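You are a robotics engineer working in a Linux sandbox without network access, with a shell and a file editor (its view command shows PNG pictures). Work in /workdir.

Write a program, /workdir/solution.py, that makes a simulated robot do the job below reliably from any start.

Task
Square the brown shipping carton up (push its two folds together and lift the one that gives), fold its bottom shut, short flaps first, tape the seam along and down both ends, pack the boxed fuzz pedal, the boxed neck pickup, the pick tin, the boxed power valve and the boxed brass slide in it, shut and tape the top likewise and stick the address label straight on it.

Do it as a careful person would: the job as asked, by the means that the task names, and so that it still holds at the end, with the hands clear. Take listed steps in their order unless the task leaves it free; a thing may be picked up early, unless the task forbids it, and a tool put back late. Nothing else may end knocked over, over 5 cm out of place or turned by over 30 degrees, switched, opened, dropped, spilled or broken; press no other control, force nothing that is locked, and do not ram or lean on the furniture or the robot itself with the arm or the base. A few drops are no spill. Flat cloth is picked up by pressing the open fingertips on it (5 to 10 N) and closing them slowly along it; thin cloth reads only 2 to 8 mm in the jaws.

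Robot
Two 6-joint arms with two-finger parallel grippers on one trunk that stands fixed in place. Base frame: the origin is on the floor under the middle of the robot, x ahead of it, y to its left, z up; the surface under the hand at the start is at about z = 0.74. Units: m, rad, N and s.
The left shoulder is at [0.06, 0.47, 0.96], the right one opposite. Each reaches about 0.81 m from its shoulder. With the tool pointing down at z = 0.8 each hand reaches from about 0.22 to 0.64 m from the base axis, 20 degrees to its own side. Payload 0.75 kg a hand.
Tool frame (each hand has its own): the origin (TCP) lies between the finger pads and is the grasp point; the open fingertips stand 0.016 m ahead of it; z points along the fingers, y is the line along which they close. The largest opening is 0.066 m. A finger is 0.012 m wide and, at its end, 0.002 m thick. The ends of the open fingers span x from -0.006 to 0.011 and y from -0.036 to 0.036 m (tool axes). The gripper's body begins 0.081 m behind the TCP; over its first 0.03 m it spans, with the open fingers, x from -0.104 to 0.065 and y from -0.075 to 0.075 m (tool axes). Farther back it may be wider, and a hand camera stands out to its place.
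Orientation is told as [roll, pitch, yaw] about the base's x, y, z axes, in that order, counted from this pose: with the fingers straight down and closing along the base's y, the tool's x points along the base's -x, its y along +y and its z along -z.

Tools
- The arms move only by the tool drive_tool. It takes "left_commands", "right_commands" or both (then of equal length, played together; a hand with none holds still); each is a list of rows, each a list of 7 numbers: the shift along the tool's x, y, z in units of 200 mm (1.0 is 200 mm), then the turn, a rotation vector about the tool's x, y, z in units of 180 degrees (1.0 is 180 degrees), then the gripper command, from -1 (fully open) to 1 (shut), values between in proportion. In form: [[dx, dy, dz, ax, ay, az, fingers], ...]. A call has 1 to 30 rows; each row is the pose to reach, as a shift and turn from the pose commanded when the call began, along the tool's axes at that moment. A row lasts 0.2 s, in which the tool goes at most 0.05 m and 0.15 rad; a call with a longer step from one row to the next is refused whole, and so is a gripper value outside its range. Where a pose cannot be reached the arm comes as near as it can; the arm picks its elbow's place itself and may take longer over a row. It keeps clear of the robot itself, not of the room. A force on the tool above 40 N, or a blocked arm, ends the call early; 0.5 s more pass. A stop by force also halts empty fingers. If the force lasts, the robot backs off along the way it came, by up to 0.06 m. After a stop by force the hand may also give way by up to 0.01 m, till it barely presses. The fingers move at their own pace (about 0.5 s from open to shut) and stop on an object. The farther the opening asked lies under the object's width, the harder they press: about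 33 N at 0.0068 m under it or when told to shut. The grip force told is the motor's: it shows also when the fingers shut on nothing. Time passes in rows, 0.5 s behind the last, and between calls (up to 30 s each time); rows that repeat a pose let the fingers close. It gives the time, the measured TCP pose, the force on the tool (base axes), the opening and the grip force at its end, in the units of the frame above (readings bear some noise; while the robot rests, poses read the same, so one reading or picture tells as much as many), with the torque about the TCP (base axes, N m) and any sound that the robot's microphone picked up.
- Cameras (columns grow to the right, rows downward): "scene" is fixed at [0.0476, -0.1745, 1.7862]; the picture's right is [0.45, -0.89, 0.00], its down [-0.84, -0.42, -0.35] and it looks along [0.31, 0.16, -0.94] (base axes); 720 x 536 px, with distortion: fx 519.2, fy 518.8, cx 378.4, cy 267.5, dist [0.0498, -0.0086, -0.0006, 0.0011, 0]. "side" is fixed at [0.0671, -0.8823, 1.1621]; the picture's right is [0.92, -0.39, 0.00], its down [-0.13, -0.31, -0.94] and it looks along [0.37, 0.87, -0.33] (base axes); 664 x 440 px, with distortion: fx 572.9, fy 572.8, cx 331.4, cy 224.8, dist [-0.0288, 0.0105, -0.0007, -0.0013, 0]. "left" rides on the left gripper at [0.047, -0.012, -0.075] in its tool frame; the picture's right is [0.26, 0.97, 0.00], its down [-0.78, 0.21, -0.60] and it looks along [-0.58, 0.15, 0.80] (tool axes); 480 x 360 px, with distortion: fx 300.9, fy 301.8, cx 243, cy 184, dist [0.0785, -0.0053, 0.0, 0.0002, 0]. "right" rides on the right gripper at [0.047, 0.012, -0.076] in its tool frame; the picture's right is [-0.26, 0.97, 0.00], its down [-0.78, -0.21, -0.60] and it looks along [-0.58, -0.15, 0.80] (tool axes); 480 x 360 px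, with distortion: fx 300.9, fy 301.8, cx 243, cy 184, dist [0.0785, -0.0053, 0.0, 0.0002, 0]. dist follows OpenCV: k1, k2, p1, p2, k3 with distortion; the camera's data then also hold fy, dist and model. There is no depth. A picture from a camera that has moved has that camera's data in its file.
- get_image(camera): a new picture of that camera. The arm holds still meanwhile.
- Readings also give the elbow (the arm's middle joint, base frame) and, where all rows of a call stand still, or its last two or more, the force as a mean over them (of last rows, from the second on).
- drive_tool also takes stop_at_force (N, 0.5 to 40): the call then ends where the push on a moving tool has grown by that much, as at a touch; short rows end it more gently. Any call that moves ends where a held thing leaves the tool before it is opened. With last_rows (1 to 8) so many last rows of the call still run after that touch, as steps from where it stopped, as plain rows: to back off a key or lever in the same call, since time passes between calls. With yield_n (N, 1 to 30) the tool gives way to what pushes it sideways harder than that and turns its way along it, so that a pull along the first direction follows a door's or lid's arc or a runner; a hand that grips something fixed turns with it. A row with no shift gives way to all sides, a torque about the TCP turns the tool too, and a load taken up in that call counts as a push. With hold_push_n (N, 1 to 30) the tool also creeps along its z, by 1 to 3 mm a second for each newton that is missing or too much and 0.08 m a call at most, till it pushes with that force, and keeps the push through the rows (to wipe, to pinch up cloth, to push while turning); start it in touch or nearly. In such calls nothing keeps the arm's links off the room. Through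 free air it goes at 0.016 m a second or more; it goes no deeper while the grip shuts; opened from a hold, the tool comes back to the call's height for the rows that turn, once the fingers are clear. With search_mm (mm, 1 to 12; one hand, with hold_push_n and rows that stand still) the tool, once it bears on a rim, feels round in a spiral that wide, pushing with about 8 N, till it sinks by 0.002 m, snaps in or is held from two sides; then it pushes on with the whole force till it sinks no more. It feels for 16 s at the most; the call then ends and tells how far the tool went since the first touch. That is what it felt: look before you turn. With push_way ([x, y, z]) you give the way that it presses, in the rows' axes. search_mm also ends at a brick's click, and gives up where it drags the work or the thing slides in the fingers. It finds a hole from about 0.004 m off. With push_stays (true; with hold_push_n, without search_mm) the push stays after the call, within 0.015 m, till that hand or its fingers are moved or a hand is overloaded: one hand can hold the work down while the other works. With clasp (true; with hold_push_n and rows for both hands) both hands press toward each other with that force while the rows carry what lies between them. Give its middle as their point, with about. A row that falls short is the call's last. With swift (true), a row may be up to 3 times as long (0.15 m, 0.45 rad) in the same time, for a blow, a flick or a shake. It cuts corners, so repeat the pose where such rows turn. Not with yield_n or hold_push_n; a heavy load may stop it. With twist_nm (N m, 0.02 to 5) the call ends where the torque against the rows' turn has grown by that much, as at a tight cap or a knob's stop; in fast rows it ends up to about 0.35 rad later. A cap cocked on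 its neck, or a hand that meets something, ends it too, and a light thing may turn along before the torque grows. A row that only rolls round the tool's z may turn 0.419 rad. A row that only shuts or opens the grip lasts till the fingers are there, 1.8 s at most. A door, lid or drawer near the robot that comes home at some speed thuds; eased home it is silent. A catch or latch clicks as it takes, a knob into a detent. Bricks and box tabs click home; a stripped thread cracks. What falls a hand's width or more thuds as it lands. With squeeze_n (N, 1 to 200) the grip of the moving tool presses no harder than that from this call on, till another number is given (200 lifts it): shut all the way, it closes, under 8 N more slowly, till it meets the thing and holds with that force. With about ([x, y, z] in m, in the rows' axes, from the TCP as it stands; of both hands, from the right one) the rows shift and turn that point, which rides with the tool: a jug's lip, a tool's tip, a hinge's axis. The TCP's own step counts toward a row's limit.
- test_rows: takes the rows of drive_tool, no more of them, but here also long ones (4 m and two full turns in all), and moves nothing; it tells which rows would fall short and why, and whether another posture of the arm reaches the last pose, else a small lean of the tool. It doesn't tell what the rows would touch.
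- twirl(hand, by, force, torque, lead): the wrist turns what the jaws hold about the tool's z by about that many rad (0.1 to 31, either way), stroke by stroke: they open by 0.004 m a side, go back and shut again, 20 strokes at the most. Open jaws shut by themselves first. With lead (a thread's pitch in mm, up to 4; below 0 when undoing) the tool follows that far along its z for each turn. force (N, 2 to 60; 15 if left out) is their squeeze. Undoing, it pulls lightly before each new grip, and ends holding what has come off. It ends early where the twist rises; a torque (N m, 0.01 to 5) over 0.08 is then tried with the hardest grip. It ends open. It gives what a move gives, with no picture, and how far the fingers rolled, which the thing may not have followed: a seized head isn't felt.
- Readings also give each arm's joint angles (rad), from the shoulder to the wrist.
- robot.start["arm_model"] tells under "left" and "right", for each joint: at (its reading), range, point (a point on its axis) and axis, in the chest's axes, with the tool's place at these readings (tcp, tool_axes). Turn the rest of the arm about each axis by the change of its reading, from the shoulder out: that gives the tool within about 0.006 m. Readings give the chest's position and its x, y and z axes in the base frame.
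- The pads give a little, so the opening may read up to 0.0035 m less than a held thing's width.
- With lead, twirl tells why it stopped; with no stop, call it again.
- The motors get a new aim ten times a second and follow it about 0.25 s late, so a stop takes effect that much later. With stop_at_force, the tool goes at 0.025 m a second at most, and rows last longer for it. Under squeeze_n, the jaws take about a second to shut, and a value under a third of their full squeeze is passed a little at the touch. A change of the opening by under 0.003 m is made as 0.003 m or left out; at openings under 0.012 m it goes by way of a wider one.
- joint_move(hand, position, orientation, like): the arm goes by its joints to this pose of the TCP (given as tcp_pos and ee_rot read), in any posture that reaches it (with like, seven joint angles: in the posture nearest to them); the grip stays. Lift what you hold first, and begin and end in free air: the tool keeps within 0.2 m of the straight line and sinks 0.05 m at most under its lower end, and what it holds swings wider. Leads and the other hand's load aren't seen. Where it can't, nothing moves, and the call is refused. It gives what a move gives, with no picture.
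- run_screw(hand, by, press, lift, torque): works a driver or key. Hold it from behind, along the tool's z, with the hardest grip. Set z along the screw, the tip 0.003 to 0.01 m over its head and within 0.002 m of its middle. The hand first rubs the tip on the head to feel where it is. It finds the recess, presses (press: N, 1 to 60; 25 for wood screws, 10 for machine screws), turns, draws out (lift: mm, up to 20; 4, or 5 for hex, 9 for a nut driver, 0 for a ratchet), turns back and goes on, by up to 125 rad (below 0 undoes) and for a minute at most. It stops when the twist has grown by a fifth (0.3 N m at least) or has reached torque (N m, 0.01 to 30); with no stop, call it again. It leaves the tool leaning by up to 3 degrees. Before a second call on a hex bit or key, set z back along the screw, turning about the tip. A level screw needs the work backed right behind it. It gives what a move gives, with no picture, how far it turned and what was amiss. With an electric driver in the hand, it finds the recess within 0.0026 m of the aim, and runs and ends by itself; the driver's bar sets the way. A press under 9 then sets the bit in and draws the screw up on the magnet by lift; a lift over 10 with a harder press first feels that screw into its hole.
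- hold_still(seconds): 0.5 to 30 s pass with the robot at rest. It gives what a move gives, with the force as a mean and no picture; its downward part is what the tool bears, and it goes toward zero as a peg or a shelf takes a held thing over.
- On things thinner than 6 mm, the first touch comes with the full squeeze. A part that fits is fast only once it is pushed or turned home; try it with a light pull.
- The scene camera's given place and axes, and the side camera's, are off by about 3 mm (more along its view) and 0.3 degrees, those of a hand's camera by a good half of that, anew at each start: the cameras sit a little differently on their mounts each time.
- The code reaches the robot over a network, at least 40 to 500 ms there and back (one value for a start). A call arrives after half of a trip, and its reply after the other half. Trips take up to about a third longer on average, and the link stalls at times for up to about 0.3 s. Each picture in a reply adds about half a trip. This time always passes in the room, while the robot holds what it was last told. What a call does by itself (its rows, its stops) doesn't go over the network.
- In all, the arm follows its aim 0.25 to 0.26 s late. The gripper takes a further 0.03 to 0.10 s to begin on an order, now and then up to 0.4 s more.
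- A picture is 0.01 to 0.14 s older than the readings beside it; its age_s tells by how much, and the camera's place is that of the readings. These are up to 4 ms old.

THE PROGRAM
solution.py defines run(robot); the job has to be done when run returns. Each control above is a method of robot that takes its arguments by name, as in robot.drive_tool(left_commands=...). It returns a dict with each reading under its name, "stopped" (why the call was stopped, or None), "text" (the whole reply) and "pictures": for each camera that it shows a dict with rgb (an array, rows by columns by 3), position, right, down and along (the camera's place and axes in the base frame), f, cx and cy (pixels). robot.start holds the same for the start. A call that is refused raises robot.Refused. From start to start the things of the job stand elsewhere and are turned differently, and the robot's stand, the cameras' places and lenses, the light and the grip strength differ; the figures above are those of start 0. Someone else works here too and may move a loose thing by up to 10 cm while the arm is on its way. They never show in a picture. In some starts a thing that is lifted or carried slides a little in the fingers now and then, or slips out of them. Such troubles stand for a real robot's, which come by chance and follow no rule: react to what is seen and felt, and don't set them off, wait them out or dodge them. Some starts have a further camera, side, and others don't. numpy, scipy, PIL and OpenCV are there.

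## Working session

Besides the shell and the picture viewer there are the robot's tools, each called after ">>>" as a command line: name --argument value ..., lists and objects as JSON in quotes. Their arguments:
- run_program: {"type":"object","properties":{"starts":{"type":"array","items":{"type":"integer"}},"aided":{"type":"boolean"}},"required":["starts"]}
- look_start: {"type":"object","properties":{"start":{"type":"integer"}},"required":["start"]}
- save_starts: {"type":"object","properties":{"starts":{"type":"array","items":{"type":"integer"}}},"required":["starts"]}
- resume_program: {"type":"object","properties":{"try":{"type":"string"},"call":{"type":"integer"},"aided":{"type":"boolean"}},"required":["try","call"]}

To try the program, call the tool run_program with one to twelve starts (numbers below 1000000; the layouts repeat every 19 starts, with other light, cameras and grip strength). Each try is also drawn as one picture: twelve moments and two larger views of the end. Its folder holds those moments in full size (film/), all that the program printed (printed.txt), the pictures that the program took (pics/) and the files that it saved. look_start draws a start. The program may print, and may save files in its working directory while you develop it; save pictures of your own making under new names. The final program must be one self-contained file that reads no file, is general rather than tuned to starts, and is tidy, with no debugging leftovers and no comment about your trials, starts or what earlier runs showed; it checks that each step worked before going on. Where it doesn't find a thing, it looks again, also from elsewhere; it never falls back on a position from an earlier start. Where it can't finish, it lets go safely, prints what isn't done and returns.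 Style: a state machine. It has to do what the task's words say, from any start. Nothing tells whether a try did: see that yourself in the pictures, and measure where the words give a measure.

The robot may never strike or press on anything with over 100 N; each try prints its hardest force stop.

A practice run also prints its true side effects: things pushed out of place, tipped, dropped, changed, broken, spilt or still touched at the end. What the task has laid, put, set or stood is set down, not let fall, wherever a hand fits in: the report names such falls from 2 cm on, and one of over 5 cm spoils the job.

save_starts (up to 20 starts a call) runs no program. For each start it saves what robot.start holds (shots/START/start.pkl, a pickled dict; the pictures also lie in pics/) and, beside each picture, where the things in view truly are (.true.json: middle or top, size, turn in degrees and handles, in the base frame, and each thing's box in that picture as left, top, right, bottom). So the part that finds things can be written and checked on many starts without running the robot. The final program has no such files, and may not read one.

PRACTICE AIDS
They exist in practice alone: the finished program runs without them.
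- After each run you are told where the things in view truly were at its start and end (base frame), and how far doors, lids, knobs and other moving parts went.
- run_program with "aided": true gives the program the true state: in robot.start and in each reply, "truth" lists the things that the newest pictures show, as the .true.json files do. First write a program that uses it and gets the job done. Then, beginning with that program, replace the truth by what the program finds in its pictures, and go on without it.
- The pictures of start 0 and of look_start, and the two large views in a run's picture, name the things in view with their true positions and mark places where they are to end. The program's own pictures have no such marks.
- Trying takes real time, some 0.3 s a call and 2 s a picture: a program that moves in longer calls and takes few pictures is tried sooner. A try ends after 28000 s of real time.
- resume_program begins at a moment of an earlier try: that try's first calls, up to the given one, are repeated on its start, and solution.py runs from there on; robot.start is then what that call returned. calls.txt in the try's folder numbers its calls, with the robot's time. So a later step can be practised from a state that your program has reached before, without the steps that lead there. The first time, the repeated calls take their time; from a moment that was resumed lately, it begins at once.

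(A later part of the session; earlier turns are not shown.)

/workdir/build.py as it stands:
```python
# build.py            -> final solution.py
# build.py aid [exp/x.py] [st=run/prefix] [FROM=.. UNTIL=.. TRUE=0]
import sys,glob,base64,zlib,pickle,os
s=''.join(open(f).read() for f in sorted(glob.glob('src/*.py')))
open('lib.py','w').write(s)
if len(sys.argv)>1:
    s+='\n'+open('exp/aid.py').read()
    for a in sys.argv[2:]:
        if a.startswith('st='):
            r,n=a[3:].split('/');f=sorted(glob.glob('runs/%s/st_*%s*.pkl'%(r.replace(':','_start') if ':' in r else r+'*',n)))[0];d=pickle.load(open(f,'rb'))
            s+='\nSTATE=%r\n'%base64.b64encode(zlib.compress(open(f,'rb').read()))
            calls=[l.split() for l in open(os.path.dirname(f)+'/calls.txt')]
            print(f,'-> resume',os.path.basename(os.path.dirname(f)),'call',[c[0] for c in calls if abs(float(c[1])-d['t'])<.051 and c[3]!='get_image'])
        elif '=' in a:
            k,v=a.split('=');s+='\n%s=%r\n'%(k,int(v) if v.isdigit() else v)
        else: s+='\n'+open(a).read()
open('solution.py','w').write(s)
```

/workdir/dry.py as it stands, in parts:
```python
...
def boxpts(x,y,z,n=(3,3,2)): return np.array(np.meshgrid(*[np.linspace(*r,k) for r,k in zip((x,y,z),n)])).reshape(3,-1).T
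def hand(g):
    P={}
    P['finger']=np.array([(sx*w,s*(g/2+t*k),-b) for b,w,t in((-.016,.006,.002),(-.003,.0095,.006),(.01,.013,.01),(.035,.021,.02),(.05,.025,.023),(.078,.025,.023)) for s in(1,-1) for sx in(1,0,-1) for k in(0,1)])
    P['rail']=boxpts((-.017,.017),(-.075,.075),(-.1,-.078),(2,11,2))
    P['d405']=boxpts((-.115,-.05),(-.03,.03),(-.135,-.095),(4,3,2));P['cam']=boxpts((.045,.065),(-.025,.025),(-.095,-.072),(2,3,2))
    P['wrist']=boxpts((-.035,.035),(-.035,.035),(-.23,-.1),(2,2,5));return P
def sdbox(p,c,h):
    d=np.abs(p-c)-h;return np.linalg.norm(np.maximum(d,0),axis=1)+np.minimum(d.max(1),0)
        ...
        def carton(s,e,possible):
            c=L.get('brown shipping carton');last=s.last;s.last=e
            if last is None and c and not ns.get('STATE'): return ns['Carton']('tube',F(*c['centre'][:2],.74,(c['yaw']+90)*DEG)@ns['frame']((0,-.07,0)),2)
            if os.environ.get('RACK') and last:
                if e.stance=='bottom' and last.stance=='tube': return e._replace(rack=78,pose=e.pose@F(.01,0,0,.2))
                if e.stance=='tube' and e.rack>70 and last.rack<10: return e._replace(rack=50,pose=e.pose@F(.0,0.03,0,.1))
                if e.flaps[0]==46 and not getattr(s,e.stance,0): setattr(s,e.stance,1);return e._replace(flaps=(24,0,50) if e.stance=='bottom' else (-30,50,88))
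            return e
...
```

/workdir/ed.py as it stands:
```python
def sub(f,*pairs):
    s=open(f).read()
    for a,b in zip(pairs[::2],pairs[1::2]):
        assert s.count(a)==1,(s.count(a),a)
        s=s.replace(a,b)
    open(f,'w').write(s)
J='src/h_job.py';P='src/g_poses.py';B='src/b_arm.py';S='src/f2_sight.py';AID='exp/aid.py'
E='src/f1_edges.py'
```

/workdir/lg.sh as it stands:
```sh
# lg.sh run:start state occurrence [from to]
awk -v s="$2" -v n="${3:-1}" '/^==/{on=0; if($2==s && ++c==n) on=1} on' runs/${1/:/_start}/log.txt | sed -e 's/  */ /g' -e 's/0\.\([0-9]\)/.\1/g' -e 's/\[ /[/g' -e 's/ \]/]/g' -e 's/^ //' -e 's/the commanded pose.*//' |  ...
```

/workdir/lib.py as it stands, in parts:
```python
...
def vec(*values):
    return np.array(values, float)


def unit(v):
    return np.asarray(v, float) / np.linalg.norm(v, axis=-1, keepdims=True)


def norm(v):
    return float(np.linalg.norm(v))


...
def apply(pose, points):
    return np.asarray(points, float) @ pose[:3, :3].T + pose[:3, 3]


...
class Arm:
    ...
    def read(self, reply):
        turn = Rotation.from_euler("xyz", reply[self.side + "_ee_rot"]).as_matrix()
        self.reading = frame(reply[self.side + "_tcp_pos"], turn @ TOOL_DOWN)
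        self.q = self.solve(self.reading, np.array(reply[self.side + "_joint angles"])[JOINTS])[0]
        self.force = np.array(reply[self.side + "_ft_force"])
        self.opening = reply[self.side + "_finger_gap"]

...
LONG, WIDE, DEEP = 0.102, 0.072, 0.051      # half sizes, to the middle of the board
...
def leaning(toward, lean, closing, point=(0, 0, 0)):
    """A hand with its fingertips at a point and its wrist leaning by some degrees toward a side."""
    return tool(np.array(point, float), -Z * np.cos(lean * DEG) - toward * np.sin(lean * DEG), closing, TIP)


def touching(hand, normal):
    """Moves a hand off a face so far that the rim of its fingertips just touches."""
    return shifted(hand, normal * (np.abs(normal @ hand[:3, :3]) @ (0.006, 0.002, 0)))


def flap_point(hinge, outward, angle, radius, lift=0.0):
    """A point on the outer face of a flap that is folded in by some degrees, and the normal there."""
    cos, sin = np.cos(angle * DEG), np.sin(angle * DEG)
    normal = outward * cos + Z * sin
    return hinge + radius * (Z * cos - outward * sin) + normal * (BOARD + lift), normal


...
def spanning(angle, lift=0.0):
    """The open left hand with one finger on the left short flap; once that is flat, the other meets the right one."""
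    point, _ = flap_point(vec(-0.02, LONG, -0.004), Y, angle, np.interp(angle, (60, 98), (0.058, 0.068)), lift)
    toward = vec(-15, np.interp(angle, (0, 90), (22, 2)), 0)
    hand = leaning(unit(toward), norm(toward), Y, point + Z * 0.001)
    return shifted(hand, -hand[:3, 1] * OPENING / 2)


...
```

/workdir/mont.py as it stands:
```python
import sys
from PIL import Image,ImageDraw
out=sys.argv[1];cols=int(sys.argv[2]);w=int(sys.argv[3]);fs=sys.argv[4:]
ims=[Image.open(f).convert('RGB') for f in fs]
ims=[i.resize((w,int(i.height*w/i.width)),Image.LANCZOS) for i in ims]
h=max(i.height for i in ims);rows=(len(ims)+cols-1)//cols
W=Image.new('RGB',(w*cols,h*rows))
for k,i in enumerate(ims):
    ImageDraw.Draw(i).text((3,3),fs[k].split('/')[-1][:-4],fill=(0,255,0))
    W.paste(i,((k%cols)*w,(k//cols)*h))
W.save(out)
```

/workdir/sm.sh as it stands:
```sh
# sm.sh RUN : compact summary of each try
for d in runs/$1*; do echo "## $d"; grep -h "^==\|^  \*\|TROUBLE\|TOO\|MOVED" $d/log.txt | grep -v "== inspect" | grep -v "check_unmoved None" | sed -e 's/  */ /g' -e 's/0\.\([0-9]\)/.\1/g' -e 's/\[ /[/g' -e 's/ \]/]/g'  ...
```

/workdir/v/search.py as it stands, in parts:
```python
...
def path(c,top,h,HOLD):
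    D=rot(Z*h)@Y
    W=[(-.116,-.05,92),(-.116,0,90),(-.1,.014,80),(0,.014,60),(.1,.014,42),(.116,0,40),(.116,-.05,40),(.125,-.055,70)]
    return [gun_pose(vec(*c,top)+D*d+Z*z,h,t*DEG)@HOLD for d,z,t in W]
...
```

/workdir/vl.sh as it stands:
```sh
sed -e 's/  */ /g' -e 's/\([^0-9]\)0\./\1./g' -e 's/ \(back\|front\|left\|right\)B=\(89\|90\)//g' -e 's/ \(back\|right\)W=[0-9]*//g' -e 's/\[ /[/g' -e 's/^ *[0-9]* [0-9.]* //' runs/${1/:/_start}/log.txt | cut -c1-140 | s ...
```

>>> resume_program --try "093_start38" --call 91 --aided true

```text
start 38: the program ran to its end; ended at 197 s after 65 calls; force stops 0; side effects: mo carton back bottom is still touched; picture: runs/094_start38/film.png
truly, at the start (base frame, m): brown shipping carton middle [0.329, 0.079, 0.742], turned -97.0 degrees; boxed fuzz pedal middle [0.415, 0.357, 0.768], turned -88.0 degrees; brown shipping carton inside top [0.285, 0.085, 0.813], turned -97.0 degrees; boxed neck pickup middle [0.332, 0.362, 0.759], turned -93.0 degrees; pick tin middle [0.25, 0.372, 0.754], turned -85.0 degrees; boxed power valve middle [0.395, 0.259, 0.762], turned 1.0 degrees; boxed brass slide middle [0.265, 0.27, 0.759], turned -4.0 degrees; address label middle [0.262, -0.4, 0.815], turned -90.0 degrees; blue tour t-shirt middle [0.541, -0.537, 0.786], its own corners (two of the hem, then the upper outer ends) [[0.584, -0.438, 0.742], [0.565, -0.47, 0.741], [0.502, -0.44, 0.771], [0.515, -0.441, 0.744]], the middle of its top edge [0.52, -0.595, 0.819], 12% lying open; order tray middle [0.33, 0.322, 0.746], turned -90.0 degrees; patch plug middle [0.448, 0.466, 0.75], turned -90.0 degrees; patch plug middle [0.448, 0.506, 0.75], turned -90.0 degrees; label feeder middle [0.3, -0.4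, 0.777], turned -90.0 degrees; patch plug middle [0.448, 0.538, 0.75], turned -90.0 degrees; patch lead middle [0.547, 0.487, 0.747]; patch plug middle [0.448, 0.578, 0.75], turned -90.0 degrees
truly, at the end (base frame, m): brown shipping carton middle [0.472, 0.012, 0.978], turned 4.0 degrees; boxed fuzz pedal middle [0.415, 0.357, 0.768], turned -88.0 degrees; brown shipping carton inside top [0.466, 0.093, 0.998], turned 4.0 degrees; boxed neck pickup middle [0.332, 0.362, 0.759], turned -93.0 degrees; pick tin middle [0.25, 0.372, 0.754], turned -85.0 degrees; boxed power valve middle [0.395, 0.259, 0.762], turned 1.0 degrees; boxed brass slide middle [0.265, 0.27, 0.759], turned -4.0 degrees; address label middle [0.262, -0.4, 0.815], turned -90.0 degrees; brown shipping carton back bottom flap middle [0.485, 0.176, 1.015], turned to -3.6 degrees (shut 90.0, open 0.0); brown shipping carton left bottom flap middle [0.378, 0.098, 1.035], turned to 2.9 degrees (shut 90.0, open 0.0); brown shipping carton back wall middle [0.486, 0.148, 0.934], turned to 100.2 degrees (shut 90.0, open 0.0); brown shipping carton left wall middle [0.377, 0.073, 0.956], turned to 79.8 degrees (shut 90.0, open 0.0); brown shipping carton front bottom flap middle [0.47, 0.036, 1.06], turned to -3.4 degrees (shut 90.0, open 0.0); brown shipping carton right bottom flap middle [0.58, 0.112, 1.034], turned to -1.1 degrees (shut 90.0, open 0.0); brown shipping carton back top flap middle [0.487, 0.12, 0.852], turned to 1.4 degrees (shut 90.0, open 0.0); brown shipping carton right wall middle [0.58, 0.087, 0.955], turned to 79.8 degrees (shut 90.0, open 0.0)
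truly, parts that move: brown shipping carton left bottom flap turns from 90 (shut) to 0 (open) degrees: 0 at the start, 0 to 3 on the way, 2.9 at the end; brown shipping carton left top flap turns from 90 (shut) to 0 (open) degrees: 0 at the start, -4.9 to 0 on the way, -1.3 at the end; brown shipping carton left wall turns from 90 (shut) to 0 (open) degrees: 2 at the start, 2 to 135 on the way, 79.8 at the end; brown shipping carton back top flap turns from 90 (shut) to 0 (open) degrees: 0 at the start, -7.4 to 4.3 on the way, 1.4 at the end; brown shipping carton front top flap turns from 90 (shut) to 0 (open) degrees: 0 at the start, -1.1 to 8.1 on the way, -1.1 at the end; brown shipping carton back wall turns from 90 (shut) to 0 (open) degrees: 178 at the start, 45 to 178 on the way, 100.2 at the end; brown shipping carton front bottom flap turns from 90 (shut) to 0 (open) degrees: 0 at the start, -16.3 to 0.1 on the way, -3.4 at the end; brown shipping carton back bottom flap turns from 90 (shut) to 0 (open) degrees: 0 at the start, -28 to 7.8 on the way, -3.6 at the end
```

```bash
cd /workdir && bash vl.sh 094:38 1 32; ls runs/094_start38/pics/*side.png | xargs -n1 basename | tr '\n' ' '; python3 mont.py v/a.png 3 520 $(ls runs/094_start38/pics/*side.png | sed -n '3,8p')
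```

```text
== fold 141.8
fold_short_flaps:1455 | l[.35 .107 1.058] e[-1 -2 -1] F[-2 4 -2] g.0659 | r[.394 -.134 1.043] e[1 -1 -1] F[-4 -2 -1] g.0000 
 *check_unmoved None q .55 .55
fold_short_flaps:1457 | l[.352 .096 1.01 ] e[1 1 1] F[0 0 1] g.0659 | r[.394 -.117 .994] e[2 1 0] F[1 -1 2] g.0000 
 #5 frontB=-1 leftW=89 | [.298, .003, .861] -90.0 90
fold_short_flaps:1458 | l[.349 .093 1.007] e[-1 -1 -1] F[1 0 2] g.0659 | r[.392 -.119 .993] e[-1 0 -1] F[6 3 0] g.0000 
fold_short_flaps:1458 | l[.35 .095 1.008] e[0 1 -1] F[-1 0 -3] g.0659 | r[.393 -.119 .993] e[0 0 -1] F[4 2 0] g.0000 
fold_short_flaps:1458 | l[.351 .094 1.009] e[1 -1 0] F[4 -4 0] g.0659 
fold_short_flaps:1459 | l[.351 .09 .981] e[0 -1 2] F[1 -1 2] g.0659 | r[.393 -.114 .966] e[0 1 2] F[0 0 2] g.0000 
 #11 frontB=-1 leftW=89 | [.298, .003, .861] -90.0 90
fold_short_flaps:1460 | l[.354 .006 .916] e[1 -2 14] F[-8 12 14] g.0644 | r[.404 -.061 .904] e[11 -7 1] F[1 -3 9] g.0000 
 #14 backB=-1 frontB=-16 frontT=8 leftB=3 leftT=-5 leftW=31 rightB=1 | [.306, -.03, .861] -13.0 89
fold_short_flaps:1461 | r[.394 -.112 .985] e[1 -1 -1] F[5 3 0] g.0000 
 #17 backB=-1 frontB=-3 leftB=3 leftT=-1 leftW=49 rightB=1 | [.307, -.067, .861] -24.0 90
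push_long_flap:1437 | r[.463 -.034 1.012] e[-2 0 -3] F[-6 -5 -2] g.0000 
 #20 backB=-1 frontB=-3 leftB=3 leftT=-1 leftW=49 rightB=1 | [.307, -.068, .861] -24.0 90
push_long_flap:1438 | r[.465 -.034 1.014] e[0 0 -1] F[-1 0 -3] g.0000 
push_long_flap:1439 | r[.467 -.036 .971] e[2 -2 1] F[0 0 2] g.0000 
 #24 backB=-1 frontB=-3 leftB=3 leftT=-1 leftW=49 rightB=1 | [.307, -.068, .861] -24.0 90
push_long_flap:1442 | r[.429 -.025 .967] e[-12 9 -2] F[6 5 0] g.0000 
 #27 backB=-1 frontB=-3 leftB=3 leftT=-1 leftW=49 rightB=1 | [.307, -.068, .861] -24.0 90
push_long_flap:1442 | r[.404 -.026 .955] e[-14 9 -6] F[5 4 0] g.0000 
 #30 backB=-1 frontB=-3 leftB=3 leftT=-1 leftW=49 rightB=1 | [.307, -.068, .861] -24.0 90
push_long_flap:1442 | r[.393 -.031 .934] e[-9 3 -10] F[6 5 0] g.0000 
 #33 backB=-1 frontB=-3 leftB=3 leftT=-1 leftW=49 rightB=1 | [.307, -.068, .861] -24.0 90
push_long_flap:1442 | r[.394 -.03 .923] e[1 5 7] F[3 1 18] g.0000 
 #36 backB=-1 frontB=-4 leftB=3 leftT=-1 leftW=49 rightB=-1 | [.307, -.068, .861] -24.0 90
fold:1473 | l[.393 .042 .95 ] e[-15 -8 -3] F[-9 4 -1] g.0070 
fold:1475 | l[.397 .043 .949] e[-12 -8 -3] F[-10 3 -2] g.0074 
fold:1476 | l[.398 .043 .949] e[-10 -7 -3] F[-3 -3 -3] g.0078 
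fold:1476 | l[.4 .044 .95 ] e[-8 -6 -3] F[-4 -3 -5] g.0080 
fold:1476 | l[.403 .047 .95 ] e[-5 -4 -3] F[1 -9 -2] g.0084 
118_side.png 124_side.png 127_side.png 130_side.png 133_side.png 137_side.png 140_side.png 143_side.png 146_side.png 149_side.png 160_side.png 166_side.png 169_side.png 172_side.png 175_side.png 178_side.png 
```

View /workdir/v/a.png

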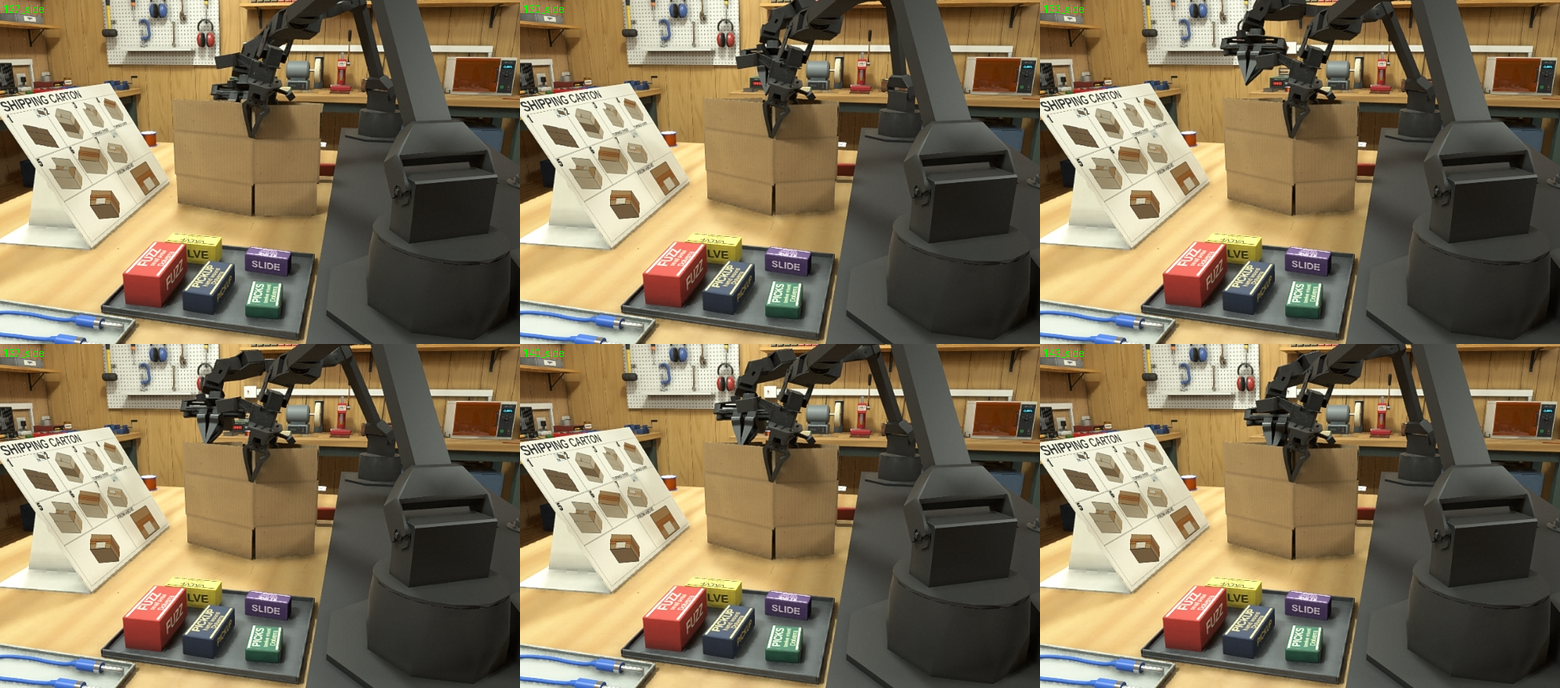

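```bash
cd /workdir && ls -t exp | head -5; ls -d runs/09[12]*; grep -n -A8 "^def spanning\|^def on_short_flap" old/src_092/g_poses.py; sed -n '/def fold_short/,/def fold(/p' old/src_092/h_job.py; for r in runs/091* runs/092*; do echo $r; grep -h -A12 "== fold" $r/log.txt | sed -e 's/  */ /g' -e 's/0\.\([0-9]\)/.\1/g' | cut -c1-150 | head -14; done
```

```text
aid.py
x3.py
x2.py
x1.py
w1.py
runs/091_start29
runs/092_start29
28:def on_short_flap(angle, lift=0.0):
29-    """The right hand on the right short flap."""
30-    point, normal = flap_point(vec(0.02, -LONG, -0.004), -Y, angle, 0.056 - angle / 7500, lift)
31-    return touching(leaning(-Y, 35, X, point), normal)
32-
33-
34:def spanning(angle, lift=0.0):
35-    """The open left hand with one finger on the left short flap; once that is flat, the other meets the right one."""
36-    point, _ = flap_point(vec(-0.02, LONG, -0.004), Y, angle, np.interp(angle, (60, 98), (0.058, 0.068)), lift)
37-    toward = vec(-15, np.interp(angle, (0, 90), (22, 2)), 0)
38-    hand = leaning(unit(toward), norm(toward), Y, point + Z * 0.001)
39-    return shifted(hand, -hand[:3, 1] * OPENING / 2)
40-
41-
42-def on_long_flap(sign, angle, lift=0.0):
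runs/091_start29
== fold 661.0
 1 666.4 fold:990 | l[.342 .161 .99 ] e[ 0 -1 0] F[ 0 -1 2] g.0660 | r[ .358 -.083 .977] e[-1 0 1] F[ 0 -2 1] g.0000 
 2 667.4 fold:991 | l[.341 .148 .941] e[1 1 0] F[ 0 -1 1] g.0660 | r[ .362 -.067 .928] e[1 1 2] F[1 1 2] g.0000 
 #4 backT=-30 backW=93 frontT=-36 leftT=1 leftW=87 rightB=90 rightW=87 | [.426, .053, .792] -96.0 90
 5 668.3 fold:992 | l[.341 .148 .94 ] e[ 1 0 -1] F[ 1 -1 2] g.0660 | r[ .362 -.068 .927] e[1 0 1] F[0 0 2] g.0000 
 6 669.3 fold:992 | l[.339 .149 .94 ] e[-1 1 -1] F[ 2 0 -3] g.0660 | r[ .361 -.068 .926] e[0 0 0] F[1 1 0] g.0000 
 7 67.0 fold:992 | l[.34 .146 .941] e[ 0 -1 1] F[-2 1 -1] g.0660 
 8 671.0 fold:993 | l[.338 .145 .912] e[-1 1 1] F[ 0 -1 2] g.0660 | r[ .361 -.065 .897] e[-1 0 1] F[1 0 2] g.0000 
 #10 backT=-30 backW=93 frontT=-36 leftT=1 leftW=87 rightB=90 rightW=87 | [.426, .053, .792] -96.0 90
 11 673.4 fold:994 | l[.339 .065 .832] e[ 5 4 -2] F[-2 6 3] g.0660 | r[ .374 -.005 .836] e[ 7 -1 1] F[2 3 5] g.0000 
 #13 backB=90 backT=-30 backW=93 frontT=-36 leftB=90 leftT=101 leftW=87 rightT=99 rightW=87 | [.426, .052, .792] -96.0 90
 14 675.5 fold:995 | r[ .361 -.061 .916] e[-1 0 -2] F[ 3 5 -1] g.0000 
 #16 backB=90 backT=-30 backW=93 frontT=-36 leftB=90 leftT=101 leftW=87 rightT=94 rightW=87 | [.426, .052, .792] -96.0 90
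runs/092_start29
== fold 118.6
 1 124.2 fold:990 | l[.361 .106 1.056] e[ 0 -1 -2] F[-2 2 -1] g.0660 | r[ .393 -.138 1.044] e[ 2 -1 0] F[-4 -4 -2] g.0000 
 2 125.2 fold:991 | l[.36 .092 1.009] e[0 0 0] F[0 0 1] g.0660 | r[ .394 -.123 .994] e[ 1 -1 0] F[1 1 2] g.0000 
 #4 backW=91 leftW=89 rightW=89 | [.307, .007, .861] -93.0 90
 5 126.1 fold:992 | r[ .393 -.122 .993] e[ 0 0 -1] F[6 1 0] g.0000 
 6 127.1 fold:993 | l[.36 .089 .979] e[0 0 0] F[0 0 2] g.0660 | r[ .392 -.12 .965] e[-1 -1 1] F[0 0 2] g.0000 
 #8 backW=91 leftW=89 rightW=89 | [.307, .007, .861] -93.0 90
 9 129.6 fold:994 | l[.362 .007 .896] e[ 3 2 -6] F[-2 7 3] g.0660 | r[ .398 -.059 .903] e[ 3 -1 0] F[1 2 5] g.0000 
 #11 backW=91 leftB=106 leftW=89 rightB=103 rightW=89 | [.313, .0, .861] -88.0 90
 12 131.7 fold:995 | r[ .392 -.114 .986] e[-1 1 0] F[4 4 0] g.0000 
 #14 backW=91 frontT=2 leftB=105 leftW=89 rightB=98 rightW=89 | [.313, .0, .861] -88.0 90
 15 133.5 push_long_flap:971 | r[ .465 -.042 1.013] e[-3 1 -2] F[-6 -4 -1] g.0000 
 #17 backW=91 frontT=2 leftB=105 leftW=89 rightB=98 rightW=89 | [.313, .0, .861] -88.0 90
```

```bash
cd /workdir && export OMP_NUM_THREADS=1 && sed -n 1,135p dry.py | cut -c1-230
```

```text
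# dry.py [starts...] : run solution.py (aid build) against an ideal kinematic robot and report clearances
import pickle,sys,io,contextlib,traceback,os,collections
import numpy as np
from scipy.spatial.transform import Rotation
os.environ['DRY']='1';src=open('solution.py').read().replace('trail = rubbing *','trail = 0 *');LAY=pickle.load(open('layouts.pkl','rb'));os.chdir('v')
LIM=float(os.environ.get('LIM',.006))
def boxpts(x,y,z,n=(3,3,2)): return np.array(np.meshgrid(*[np.linspace(*r,k) for r,k in zip((x,y,z),n)])).reshape(3,-1).T
def hand(g):
    P={}
    P['finger']=np.array([(sx*w,s*(g/2+t*k),-b) for b,w,t in((-.016,.006,.002),(-.003,.0095,.006),(.01,.013,.01),(.035,.021,.02),(.05,.025,.023),(.078,.025,.023)) for s in(1,-1) for sx in(1,0,-1) for k in(0,1)])
    P['rail']=boxpts((-.017,.017),(-.075,.075),(-.1,-.078),(2,11,2))
    P['d405']=boxpts((-.115,-.05),(-.03,.03),(-.135,-.095),(4,3,2));P['cam']=boxpts((.045,.065),(-.025,.025),(-.095,-.072),(2,3,2))
    P['wrist']=boxpts((-.035,.035),(-.035,.035),(-.23,-.1),(2,2,5));return P
def sdbox(p,c,h):
    d=np.abs(p-c)-h;return np.linalg.norm(np.maximum(d,0),axis=1)+np.minimum(d.max(1),0)
def sdcyl(p,c,r,h):
    d=np.c_[np.linalg.norm(p[:,:2]-c[:2],axis=1)-r,np.abs(p[:,2]-c[2])-h];return np.linalg.norm(np.maximum(d,0),axis=1)+np.minimum(d.max(1),0)
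A=np.array;SEEN=set()
def one(start):
    ns={};exec(compile(src,'solution.py','exec'),ns);F=ns['flat_frame'];ap=ns['apply'];inv=ns['inv'];DEG=ns['DEG']
    st=pickle.load(open('../shots/%s/start.pkl'%start,'rb'));L=LAY[int(start)]
    T=A(L['order tray']['centre'][:2]) if 'order tray' in L else A(L['address label']['centre'][:2])+(.068,.722)
    g=L.get('red tape gun');G=F(*g['centre'][:2],.769,g['yaw']*DEG) if g else F(T[0]+.01,T[1]-.57,.769,4*DEG)
    goods={n:F(T[0]+x,T[1]+y,.744+ns['GOODS'][n][2],w*DEG) for n,x,y,w in(('pedal',.085,.035,-88),('pickup',.002,.04,-93),('tin',-.08,.05,-85),('valve',.065,-.063,1),('slide',-.065,-.052,-4))}
    card=F(T[0]+.2775,T[1]-.295,.74,-14.4*DEG)@ns['frame'](axes=ns['rot'](A([0,27.5*DEG,0])))
    gunpts=np.r_[[(.038+.054*np.cos(a),.011+.054*np.sin(a),z) for a in np.arange(0,6.28,.4) for z in(-.028,.028)],[(.1415+.011*np.cos(a),-.049+.011*np.sin(a),z) for a in np.arange(0,6.28,.8) for z in(-.026,.026)],boxpts((-.153,-.0
    def gunsd(p):
        p=ap(inv(G),p);return np.minimum.reduce([sdcyl(p,A([.038,.011,0]),.054,.029),sdcyl(p,A([.1415,-.049,0]),.012,.028),sdbox(p,A([-.089,-.018,0]),A([.064,.011,.012])),sdbox(p,A([.06,-.025,0]),A([.075,.02,.029]))])
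    obst={'table':lambda p:sdbox(p,A([T[0]+.31,0,.64]),A([.5,2,.1])),'platform':lambda p:sdbox(p,A([-.12,0,.745]),A([.3,.8,.1])),'tray':lambda p:sdbox(p,A([*T,.746]),A([.135,.11,.006])),
          'feeder':lambda p:sdbox(p,A([T[0]-.03,T[1]-.722,.777]),A([.059,.06,.0375])),'card':lambda p:sdbox(ap(inv(card),p),A([.01,0,.15]),A([.01,.212,.15]))}
    worst={}
    class Dry:
        def __init__(s,b): s.last=None
        def station(s,*a): return F(*T,.74,0),G
        def carton(s,e,possible):
            c=L.get('brown shipping carton');last=s.last;s.last=e
            if last is None and c and not ns.get('STATE'): return ns['Carton']('tube',F(*c['centre'][:2],.74,(c['yaw']+90)*DEG)@ns['frame']((0,-.07,0)),2)
            if os.environ.get('RACK') and last:
                if e.stance=='bottom' and last.stance=='tube': return e._replace(rack=78,pose=e.pose@F(.01,0,0,.2))
                if e.stance=='tube' and e.rack>70 and last.rack<10: return e._replace(rack=50,pose=e.pose@F(.0,0.03,0,.1))
                if e.flaps[0]==46 and not getattr(s,e.stance,0): setattr(s,e.stance,1);return e._replace(flaps=(24,0,50) if e.stance=='bottom' else (-30,50,88))
            return e
        def gun(s,*a): return G
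        def good(s,n,*a): return ns['Good'](goods[n],ns['GOODS'][n])
        good_close_by=good
        def held_label(s,g): return g
        def roller(s,*a): return 0
        def label(s,*a): return F(T[0]-.068,T[1]-.722,.815,0)
        def check_unmoved(s,*a): return True
        tape_on=label_on=check_unmoved
    ns['TrueSight']=Dry;ns['calibrate']=lambda b,v:0;ns['STIFFNESS']*=1000
    class Fake:
        Refused=ValueError
        def __init__(s):
            s.arms={k:ns['Arm'](st,k) for k in ns['SIDES']};s.t=0;s.g={k:.066 for k in s.arms};s.calls=0;s.state=''
            if ns.get('STATE'):
                import zlib,base64;d=pickle.loads(zlib.decompress(base64.b64decode(ns['STATE'])))['arms']
                for k,a in s.arms.items(): a.q=d[k]['q'];s.g[k]=d[k]['opening'];a.offset=d[k]['offset']
            s.start={**st,**s.reply()}
        def reply(s):
            r={'stopped':None,'time_s':round(s.t,1),'text':'','heard':'rip snap'}
            for k,a in s.arms.items():
                P=a.forward(a.q);r[k+'_tcp_pos']=P[:3,3];r[k+'_ee_rot']=Rotation.from_matrix(P[:3,:3]@np.diag([-1.,1,-1])).as_euler('xyz')
                r[k+'_joint angles']=np.insert(a.q,2,0);r[k+'_ft_force']=np.zeros(3);r[k+'_finger_gap']=s.g[k];r[k+'_grasp_force']=0;r[k+'_ft_torque']=np.zeros(3)
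            return r
        def note(s,key,d):
            fr=[x for x in traceback.extract_stack() if x.filename=='solution.py' and x.name not in('f','play','line','both','swing','settle','fingers','move','roll','lay','lower','press','hover','call')][-1]
            key=(s.state+('T' if s.job.carton and s.job.carton.stance=='top' else ''),)+key
            if d<worst.get(key,(9,))[0]: worst[key]=(d,fr.lineno)
        def check(s):
            job=s.job;H={k:{n:ap(a.forward(a.q+a.offset),p) for n,p in hand(s.g[k]).items()} for k,a in s.arms.items()};O=dict(obst)
            held=job.right.weight>3
            if held: H['right']['gun']=ap(s.arms['right'].forward(s.arms['right'].q+s.arms['right'].offset)@inv(ns['GUN_GRIP']),gunpts)
            else: O['gun']=gunsd
            for n in job.to_pack: O[n]=lambda p,n=n:sdbox(ap(inv(goods[n]),p),A([0,0,-ns['GOODS'][n][2]/2]),A(ns['GOODS'][n])/2)
            if job.carton is not None and job.carton.pose[2,3]>.8 and s.state in('fold','tape','take_label','stick_label','press_label'):
                C=job.carton.pose;O['carton']=lambda p:sdbox(ap(inv(C),p),A([0,0,-.1]),A([.074,.104,.1]))
            if s.state in('take_good','stow_good') and job.carton is not None:
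                for j,(pose,o,h) in enumerate(ns['carton_shape'](job.carton)): O['wall%d'%j]=lambda p,pose=pose,o=o,h=h:sdbox(ap(inv(pose),p),A([0,0,0]),A([*o[0],h]))+.003
            for k in H:
                for n,p in H[k].items():
                    for o,sd in O.items():
                        if n=='finger' and(o in('table','carton') or o=='gun' and s.state in('tape','return_gun') or s.state in('take_good','stow_good') and o in('tray',*job.to_pack[:1])): continue
                        d=sd(p).min()
                        if d<LIM-.009*(n=='gun' and o=='table')-.004*(o=='carton')-.005*(o=='carton' and n=='gun')-.004*(o=='tray' and n=='finger'): s.note((k[0],n,o),d)
            a,b=(np.vstack(list(H[k].values())) for k in H)
            if np.linalg.norm(a.mean(0)-b.mean(0))<.4:
                d=np.linalg.norm(a[:,None]-b[None],axis=2).min()
                if d<LIM+.012: s.note(('hands',),d-.012)
        def drive_tool(s,left_commands=None,right_commands=None,**o):
            s.calls+=1;P={k:a.forward(a.q) for k,a in s.arms.items()};rows={k:r for k,r in(('left',left_commands),('right',right_commands)) if r};n=len(list(rows.values())[0])
            for i in range(n):
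                for k in rows:
                    a=s.arms[k];r=rows[k][i];q,e=a.solve(P[k]@ns['frame'](A(r[:3])*.2,ns['rot'](A(r[3:6])*np.pi)),a.q);j=abs(q-a.q).max();a.q=q;s.g[k]=(1-r[6])*.033
                    if s.state in('take_good','stow_good') and k=='left' and r[6]==1: s.g[k]=ns['GOODS'][s.job.to_pack[0]][1]
                    if k=='right' and s.state in('tape','return_gun') and r[6]==1: s.g[k]=.022
                    if abs(q[4])<.3 and not any(x.name=='swing' for x in traceback.extract_stack()): s.note((k[0],'q4'),abs(q[4])/DEG/1e3)
                    sl=a.slack(q+a.offset)
                    if sl<.02 and s.state!='survey': s.note((k[0],'slack',str((q/DEG).round().astype(int)[2:]) if 0 else ''),sl)
                s.check()
            s.t+=n*.2+.7;return s.reply()
        def get_image(s,camera): s.sz=0;return {'pictures':{camera:st['pictures'].get(camera,st['pictures']['scene'])},'truth':[]}
        def test_rows(s,**k): return {'text':''}
        def hold_still(s,seconds): return s.reply()
    f=Fake()
    try:
        with contextlib.redirect_stdout(io.StringIO()): ns['run'](f)
        print('start',start,T,'dry ok: %.0f s, %d calls'%(f.t,f.calls))
    except Exception:
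        print('start',start,T,f.state,''.join([l for l in traceback.format_exc().splitlines(True) if '^^' not in l and '~~' not in l][-7:]),{k:(a.q*57.3).round() for k,a in f.arms.items()})
    by=collections.defaultdict(list)
    for k,(d,l) in worst.items(): by[k[0]].append('%s %.0f@%d'%('-'.join(k[1:]),d*1e3,l));SEEN.add(l)
    for k,v in by.items(): print('   ',k,'; '.join(v))
for s in sys.argv[1:] or['11']: one(s)
if os.environ.get('SRC','1')=='1':
    for l in sorted(SEEN): print(l,src.split('\n')[l-1].strip()[:90])
```

```bash
cd /workdir && export OMP_NUM_THREADS=1 && cat > /tmp/f.py <<'E'
import sys;sys.path.insert(0,'/workdir')
from lib import *
src=open('/workdir/dry.py').read();exec(src[src.index('def boxpts'):src.index('A=np.array')])
def dense(P):
    out=[]
    for n,p in P.items():
        if n=='finger':
            q=p.reshape(6,-1,3);out+= [q[i]+(q[i+1]-q[i])*t for i in range(5) for t in np.linspace(0,1,5)]
        else: out.append(boxpts(*zip(p.min(0),p.max(0)),(6,14,5)))
    return np.vstack(out)
L=dense(hand(.066));R=dense(hand(0))
for x,tw,rad in((.02,(0,-35),7500),(-.02,(0,-35),7500),(-.02,(8,-38),7500),(-.02,(12,-42),7500),(-.02,(0,-45),7500),(-.02,(12,-45),7500),(-.02,(15,-35),7500)):
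    o=[]
    for a in(0,30,60,80,90,98):
        p,n=flap_point(vec(x,-LONG,-.004),-Y,a*1.08,.056-a*1.08/rad);t=vec(*tw,0)
        r=apply(touching(leaning(unit(t),norm(t),X,p),n),R);l=apply(spanning(a),L)
        d=np.linalg.norm(r[:,None]-l[None],axis=2).min()
        w=min(sdbox(r,vec(s*WIDE,0,-.015),vec(.002,.102,.085)).min() for s in(1,-1))
        o.append('%2.0f/%2.0f'%(d*1e3,w*1e3))
    print(x,tw,*o)
E
python3 /tmp/f.py
```

```text
0.02 (0, -35) 150/43 78/33 34/27 21/15 18/ 9 20/ 5
-0.02 (0, -35) 146/43 71/33 19/27  1/15  1/ 9  1/ 5
-0.02 (8, -38) 147/46 79/40 26/19  3/ 6  1/ 3  2/ 3
-0.02 (12, -42) 147/47 85/41 35/13 12/ 1  6/-1  6/-1
-0.02 (0, -45) 147/44 84/33 38/28 13/17  7/12  6/12
-0.02 (12, -45) 147/48 85/41 41/15 17/ 2 10/ 0 10/ 2
-0.02 (15, -35) 147/48 76/37 24/ 8  7/ 2  7/ 2  8/ 2
```

```bash
cd /workdir && export OMP_NUM_THREADS=1 && sed -i 's/^for x,tw,rad in.*/for x,tw,rad in((-.02,(0,-48),7500),(-.02,(4,-48),7500),(-.018,(5,-48),7500),(-.02,(6,-50),7500),(-.02,(0,-52),7500),(-.02,(5,-46),6000)):/' /tmp/f.py && python3 /tmp/f.py
```

```text
-0.02 (0, -48) 147/44 84/33 43/28 19/18 12/15 12/16
-0.02 (4, -48) 147/45 84/36 45/27 20/16 13/15 12/16
-0.018 (5, -48) 147/48 85/39 45/25 20/13 13/12 13/13
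-0.02 (6, -50) 147/46 84/38 45/25 24/14 17/14 17/15
-0.02 (0, -52) 147/44 84/33 45/29 27/21 19/20 19/21
-0.02 (5, -46) 147/46 85/37 43/26 19/15 13/14 13/15
```

```bash
cd /workdir && export OMP_NUM_THREADS=1 && python3 - <<'E'
from ed import *
sub(P,'''    """The right hand on the right short flap."""
    point, normal = flap_point(vec(0.02, -LONG, -0.004), -Y, angle, 0.056 - angle / 7500, lift)
    return touching(leaning(-Y, 35, X, point), normal)''','''    """The right hand on the right short flap, just opposite the left one, so that they do not spin the carton."""
    point, normal = flap_point(vec(-0.02, -LONG, -0.004), -Y, angle, 0.056 - angle / 7500, lift)
    return touching(leaning(unit((0.08, -1, 0)), np.interp(angle, (30, 85), (35, 49)), X, point), normal)''')
E
python3 build.py aid && SRC=0 python3 dry.py 8 2 | grep -i "start\|fold"; python3 build.py aid st=093:38/01418_fold
```

```text
start 8 [0.43  0.422] dry ok: 736 s, 365 calls
    fold hands 3@1442; r-slack- 0@1437
    foldT hands 3@1442
start 2 [0.38  0.222] dry ok: 729 s, 368 calls
    fold hands 3@1442
    foldT hands 3@1442
runs/093_start38/st_01418_fold.pkl -> resume 093_start38 call ['91']
```

>>> resume_program --try "093_start38" --call 91 --aided true

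```text
start 38: the program ran to its end; ended at 417 s after 121 calls; force stops 0; side effects: none; picture: runs/095_start38/film.png
truly, at the start (base frame, m): brown shipping carton middle [0.329, 0.079, 0.742], turned -97.0 degrees; boxed fuzz pedal middle [0.415, 0.357, 0.768], turned -88.0 degrees; brown shipping carton inside top [0.285, 0.085, 0.813], turned -97.0 degrees; boxed neck pickup middle [0.332, 0.362, 0.759], turned -93.0 degrees; pick tin middle [0.25, 0.372, 0.754], turned -85.0 degrees; boxed power valve middle [0.395, 0.259, 0.762], turned 1.0 degrees; boxed brass slide middle [0.265, 0.27, 0.759], turned -4.0 degrees; address label middle [0.262, -0.4, 0.815], turned -90.0 degrees; blue tour t-shirt middle [0.541, -0.537, 0.786], its own corners (two of the hem, then the upper outer ends) [[0.584, -0.438, 0.742], [0.565, -0.47, 0.741], [0.502, -0.44, 0.771], [0.515, -0.441, 0.744]], the middle of its top edge [0.52, -0.595, 0.819], 12% lying open; order tray middle [0.33, 0.322, 0.746], turned -90.0 degrees; patch plug middle [0.448, 0.466, 0.75], turned -90.0 degrees; patch plug middle [0.448, 0.506, 0.75], turned -90.0 degrees; label feeder middle [0.3, -0.4, 0.777], turned -90.0 degrees; patch plug middle [0.448, 0.538, 0.75], turned -90.0 degrees; patch lead middle [0.547, 0.487, 0.747]; patch plug middle [0.448, 0.578, 0.75], turned -90.0 degrees
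truly, at the end (base frame, m): brown shipping carton middle [0.262, -0.03, 0.861], turned -42.0 degrees; boxed fuzz pedal middle [0.415, 0.357, 0.768], turned -88.0 degrees; brown shipping carton inside top [0.31, 0.024, 0.906], turned -42.0 degrees; boxed neck pickup middle [0.332, 0.362, 0.759], turned -93.0 degrees; pick tin middle [0.25, 0.372, 0.754], turned -85.0 degrees; boxed power valve middle [0.395, 0.259, 0.762], turned 1.0 degrees; boxed brass slide middle [0.265, 0.27, 0.759], turned -4.0 degrees; address label middle [0.262, -0.4, 0.815], turned -90.0 degrees; brown shipping carton right bottom flap middle [0.4, -0.063, 0.944], turned to -1.5 degrees (shut 90.0, open 0.0); brown shipping carton left bottom flap middle [0.249, 0.074, 0.944], turned to 1.3 degrees (shut 90.0, open 0.0); brown shipping carton back bottom flap middle [0.382, 0.038, 0.947], turned to 8.8 degrees (shut 90.0, open 0.0); label feeder middle [0.3, -0.4, 0.777], turned -90.0 degrees; brown shipping carton front bottom flap middle [0.261, -0.031, 0.948], turned to -1.5 degrees (shut 90.0, open 0.0); red tape gun middle [0.328, -0.246, 0.769], turned 6.0 degrees; order tray middle [0.33, 0.322, 0.746], turned -90.0 degrees; brown shipping carton right wall middle [0.4, -0.062, 0.861], turned to 71.4 degrees (shut 90.0, open 0.0)
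truly, parts that move: brown shipping carton right bottom flap turns from 90 (shut) to 0 (open) degrees: 0.1 at the start, -1.5 to 0.6 on the way, -1.5 at the end; brown shipping carton left bottom flap turns from 90 (shut) to 0 (open) degrees: 0 at the start, 0 to 1.3 on the way, 1.3 at the end; brown shipping carton right wall turns from 90 (shut) to 0 (open) degrees: 89.4 at the start, 34.8 to 89.4 on the way, 71.4 at the end; brown shipping carton left wall turns from 90 (shut) to 0 (open) degrees: 89.4 at the start, 34.8 to 89.4 on the way, 71.4 at the end; brown shipping carton front bottom flap turns from 90 (shut) to 0 (open) degrees: -1.4 at the start, -9.1 to -1.4 on the way, -1.5 at the end; brown shipping carton back bottom flap turns from 90 (shut) to 0 (open) degrees: 0 at the start, 0 to 16.3 on the way, 8.8 at the end; brown shipping carton back wall turns from 90 (shut) to 0 (open) degrees: 90.6 at the start, 90.6 to 145.2 on the way, 108.6 at the end; brown shipping carton right top flap turns from 90 (shut) to 0 (open) degrees: -0 at the start, -0 to -0 on the way, 0 at the end
TROUBLE the long flap jams [('fold', 1471), ('push_long_flap', 1446)]
  @ 18  backB=9 backT=-2 backW=113 frontB=-2 leftB=1 leftT=-1 leftW=67 rightB=-1 rightW=67 | [0.251, -0.073, 0.861] -42.0 90
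TOO OFTEN true_up
Not done: shutting and taping the bottom; packing the pickup, slide, pedal, valve, tin; shutting and taping the top; sticking the label on straight.
```

```bash
cd /workdir && bash lg.sh 095:38 fold 1 | head -24; bash sm.sh 095 | cut -c1-900; bash lg.sh 095:38 true_up 1; diff old/src_092/b_arm.py src/b_arm.py | head -150
```

```text
== 141.8
1 fold_short_flaps:1455 | l[.35 .107 1.058] e[-1 -2 -1] F[-2 4 -2] g.0659 | r[.354 -.135 1.043] e[1 -1 -1] F[-3 -2 -1] g.0000 
*check_unmoved q .55 .55
3 fold_short_flaps:1457 | l[.352 .095 1.011] e[1 1 2] F[0 0 1] g.0659 | r[.354 -.117 .994] e[1 1 0] F[1 -1 2] g.0000 
4 fold_short_flaps:1458 | l[.349 .093 1.007] e[-2 -1 -2] F[0 0 1] g.0659 | r[.353 -.118 .993] e[0 1 -1] F[6 3 0] g.0000 
5 fold_short_flaps:1458 | l[.351 .094 1.008] e[1 0 -1] F[0 0 -3] g.0659 
6 fold_short_flaps:1459 | l[.351 .09 .98] e[1 -1 1] F[2 0 2] g.0659 | r[.352 -.115 .964] e[-1 0 0] F[1 0 3] g.0000 
7 fold_short_flaps:1460 | l[.362 .012 .905] e[9 5 2] F[-3 10 8] g.0652 | r[.36 -.056 .91] e[7 -2 7] F[1 -2 11] g.0000 
8 fold_short_flaps:1461 | r[.352 -.111 .986] e[-1 0 -1] F[1 0 -2] g.0000 
9 push_long_flap:1437 | r[.464 -.034 1.011] e[-1 0 -4] F[-7 -5 -2] g.0000 
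10 push_long_flap:1438 | r[.466 -.036 1.012] e[2 -1 -3] F[4 4 -1] g.0000 
11 push_long_flap:1438 | r[.466 -.034 1.017] e[2 0 1] F[8 6 1] g.0000 
12 push_long_flap:1438 | r[.464 -.035 1.014] e[-1 0 -1] F[6 3 1] g.0000 
13 push_long_flap:1439 | r[.464 -.032 .975] e[-1 3 5] F[3 1 6] g.0000 
14 push_long_flap:1442 | r[.443 -.035 .977] e[2 -1 7] F[10 2 5] g.0000 
15 push_long_flap:1442 | r[.432 -.043 .976] e[14 -8 15] F[10 0 10] g.0000 
16 push_long_flap:1442 | r[.427 -.045 .976] e[25 -10 32] F[10 -2 19] g.0000 
TROUBLE long flap jams [('fold', 1471), ('push_long_flap', 1446)]
@ backB=9 backT=-2 backW=113 frontB=-2 leftB=1 leftT=-1 leftW=67 rightB=-1 rightW=67 | [.251, -.073, .861] -42.0 90
## runs/095_start38
|fold@141:TROUBLE the long flap jams [fold, 1471), push_long_flap, 1446)]|recover@166: bottom [.298 -.05] 33 r87 [-3 10 0] q .48|true_up@183: bottom [.328 .005] 45 r75 [-3 10 0] q .52|true_up@214: bottom [.33 .007] 47 r74 [-3 10 0] q .51|true_up@246: bottom [.33 .009] 47 r73 [-4 10 0] q .50|true_up@275: bottom [.33 .01] 47 r73 [-3 10 0] q .50|true_up@306: bottom [.33 .01] 47 r73 [-3 10 0] q .50|true_up@336: bottom [.33 .01] 48 r72 [-3 10 0] q .51|true_up@366: bottom [.33 .01] 47 r72 [-3 10 0] q .51TOO OFTEN true_up|true_up@397:|report@416:
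== 183.0
29 turn:1405 | l[.308 .12 .95] e[-1 1 -4] F[0 0 3] g.0399 | r[.276 -.216 .948] e[-10 3 -6] F[2 0 0] g.0401 
*check_unmoved q .41 .41
31 turn:1407 | l[.305 .09 .888] e[-1 0 -2] F[0 -1 2] g.0399 | r[.286 -.189 .888] e[-3 0 -2] F[1 0 2] g.0401 
32 turn:1408 | l[.306 .089 .888] e[0 -1 -2] F[3 -3 -1] g.0399 | r[.286 -.189 .887] e[-2 0 -3] F[2 2 -1] g.0401 
33 turn:1408 | l[.306 .09 .89] e[-1 0 0] F[2 -4 -2] g.0399 | r[.289 -.19 .889] e[0 -1 -1] F[2 1 -3] g.0401 
34 turn:1408 | r[.289 -.189 .891] e[0 1 1] F[1 2 -3] g.0401 
35 turn:1409 | l[.3 .063 .889] e[0 1 -1] F[-3 4 0] g.0399 | r[.295 -.163 .89] e[1 -2 0] F[-3 -3 -1] g.0401 
36 turn:1410 | l[.441 .095 .886] e[-2 3 -4] F[-6 3 0] g.0399 | r[.316 -.095 .887] e[-2 -3 -3] F[-3 -4 0] g.0401 
37 turn:1412 | l[.468 .146 .966] e[0 2 -5] F[0 0 -2] g.0399 | r[.291 -.146 .97] e[-2 -2 -2] F[0 0 -3] g.0401 
100a101
>         pose = self.eased(pose)
115c116,118
<         return q if error < 1e-3 else None
---
>         if error > 1e-3 or self.slack(q) < -0.035:
>             raise OutOfReach(f"the {self.side} hand cannot reach its goal")
>         return q
162c165,171
<         self.reply, self.sounds = robot.start, []
---
>         self.sounds = []
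> 
>     def call(self, control, **arguments):
>         try:
>             return getattr(self.robot, control)(**arguments)
>         except self.robot.Refused as refusal:
>             raise Trouble(str(refusal)) from refusal
165d173
<         self.reply = reply
202c210
<             reply = self.take(self.robot.drive_tool(**rows, **options))
---
>             reply = self.take(self.call("drive_tool", **rows, **options))
212,213c220,223
<             if reply["stopped"] or short:
<                 raise Trouble(reply["stopped"] or short[0])
---
>             if reply["stopped"]:
>                 raise Trouble(reply["stopped"])
>             if short:
>                 raise OutOfReach(short[0])
224a235,236
>                 if norm(arm.force) > 22 and norm(arm.miss) > within:
>                     raise Trouble(f"the {side} hand is blocked")
231,235c243,248
<     def bear(self, arm, push):
<         """Lets a hand follow what gives way under it, till it pushes as hard as asked."""
<         for _ in range(3):
<             ahead = arm.miss @ unit(push)
<             if abs(ahead) < 0.0015 and norm(arm.push - push) < 0.1:
---
>     def lower(self, arm, pose, **options):
>         """Goes down to a pose in short steps till something holds the hand up, and tells how far above it that is."""
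>         start = arm.aim
>         for share in np.linspace(0, 1, int(gap(start, pose)[0] / 0.014) + 2)[1:]:
>             self.line(**{arm.side: blend(start, pose, share)}, speed=0.07, **options)
>             if arm.miss[2] > 0.006:
237c250
<             self.line(**{arm.side: shifted(arm.aim, unit(push) * ahead)}, rows=2, pushes={arm.side: push})
---
>         return arm.tip[2] - apply(pose, Z * TIP)[2]
261c274
<                     raise Trouble(f"the {side} hand cannot reach along its way")
---
>                     raise OutOfReach(f"the {side} hand cannot reach along its way")
265c278
<     def swing(self, left=None, right=None, openings=None):
---
>     def swing(self, left=None, right=None, openings=None, **options):
275,277c288
<                 goal = pose if pose.ndim == 1 else arm.posture(arm.eased(pose))
<                 if goal is None or arm.slack(goal) < -0.035:
<                     raise Trouble(f"the {side} hand cannot reach its goal")
---
>                 goal = pose if pose.ndim == 1 else arm.posture(pose)
283c294,295
<         self.play(tracks, free=True)
---
>         with contextlib.suppress(OutOfReach):
>             self.play(tracks, free=True, **options)
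285,286c297,298
<             arm, goal = self.arms[side], track[-1][0]
<             if np.abs(arm.q + arm.offset - goal).max() > 0.6:
---
>             arm, (goal, grip) = self.arms[side], track[-1]
>             if np.abs(arm.q + arm.offset - goal).max() > 0.6 or np.any(arm.aim_q != goal):
287a300
>                 self.play({side: [(goal, grip)] * 2}, free=True, **options)
290c303
<         """Turns the wrist over where the arm has come to its goal in the other posture."""
---
>         """Takes an arm to a posture that it did not find by itself along the rows."""
293,294c306,307
<         self.take(self.robot.joint_move(hand=arm.side, position=pose[:3, 3].tolist(), orientation=angles.tolist(),
<                                         like=np.insert(q, 2, 0).tolist()))
---
>         self.take(self.call("joint_move", hand=arm.side, position=pose[:3, 3].tolist(), orientation=angles.tolist(),
>                             like=np.insert(q, 2, 0).tolist()))
306c319
<         return View(self.robot.get_image(camera=camera)["pictures"][camera], camera, self)
---
>         return View(self.call("get_image", camera=camera)["pictures"][camera], camera, self)
```

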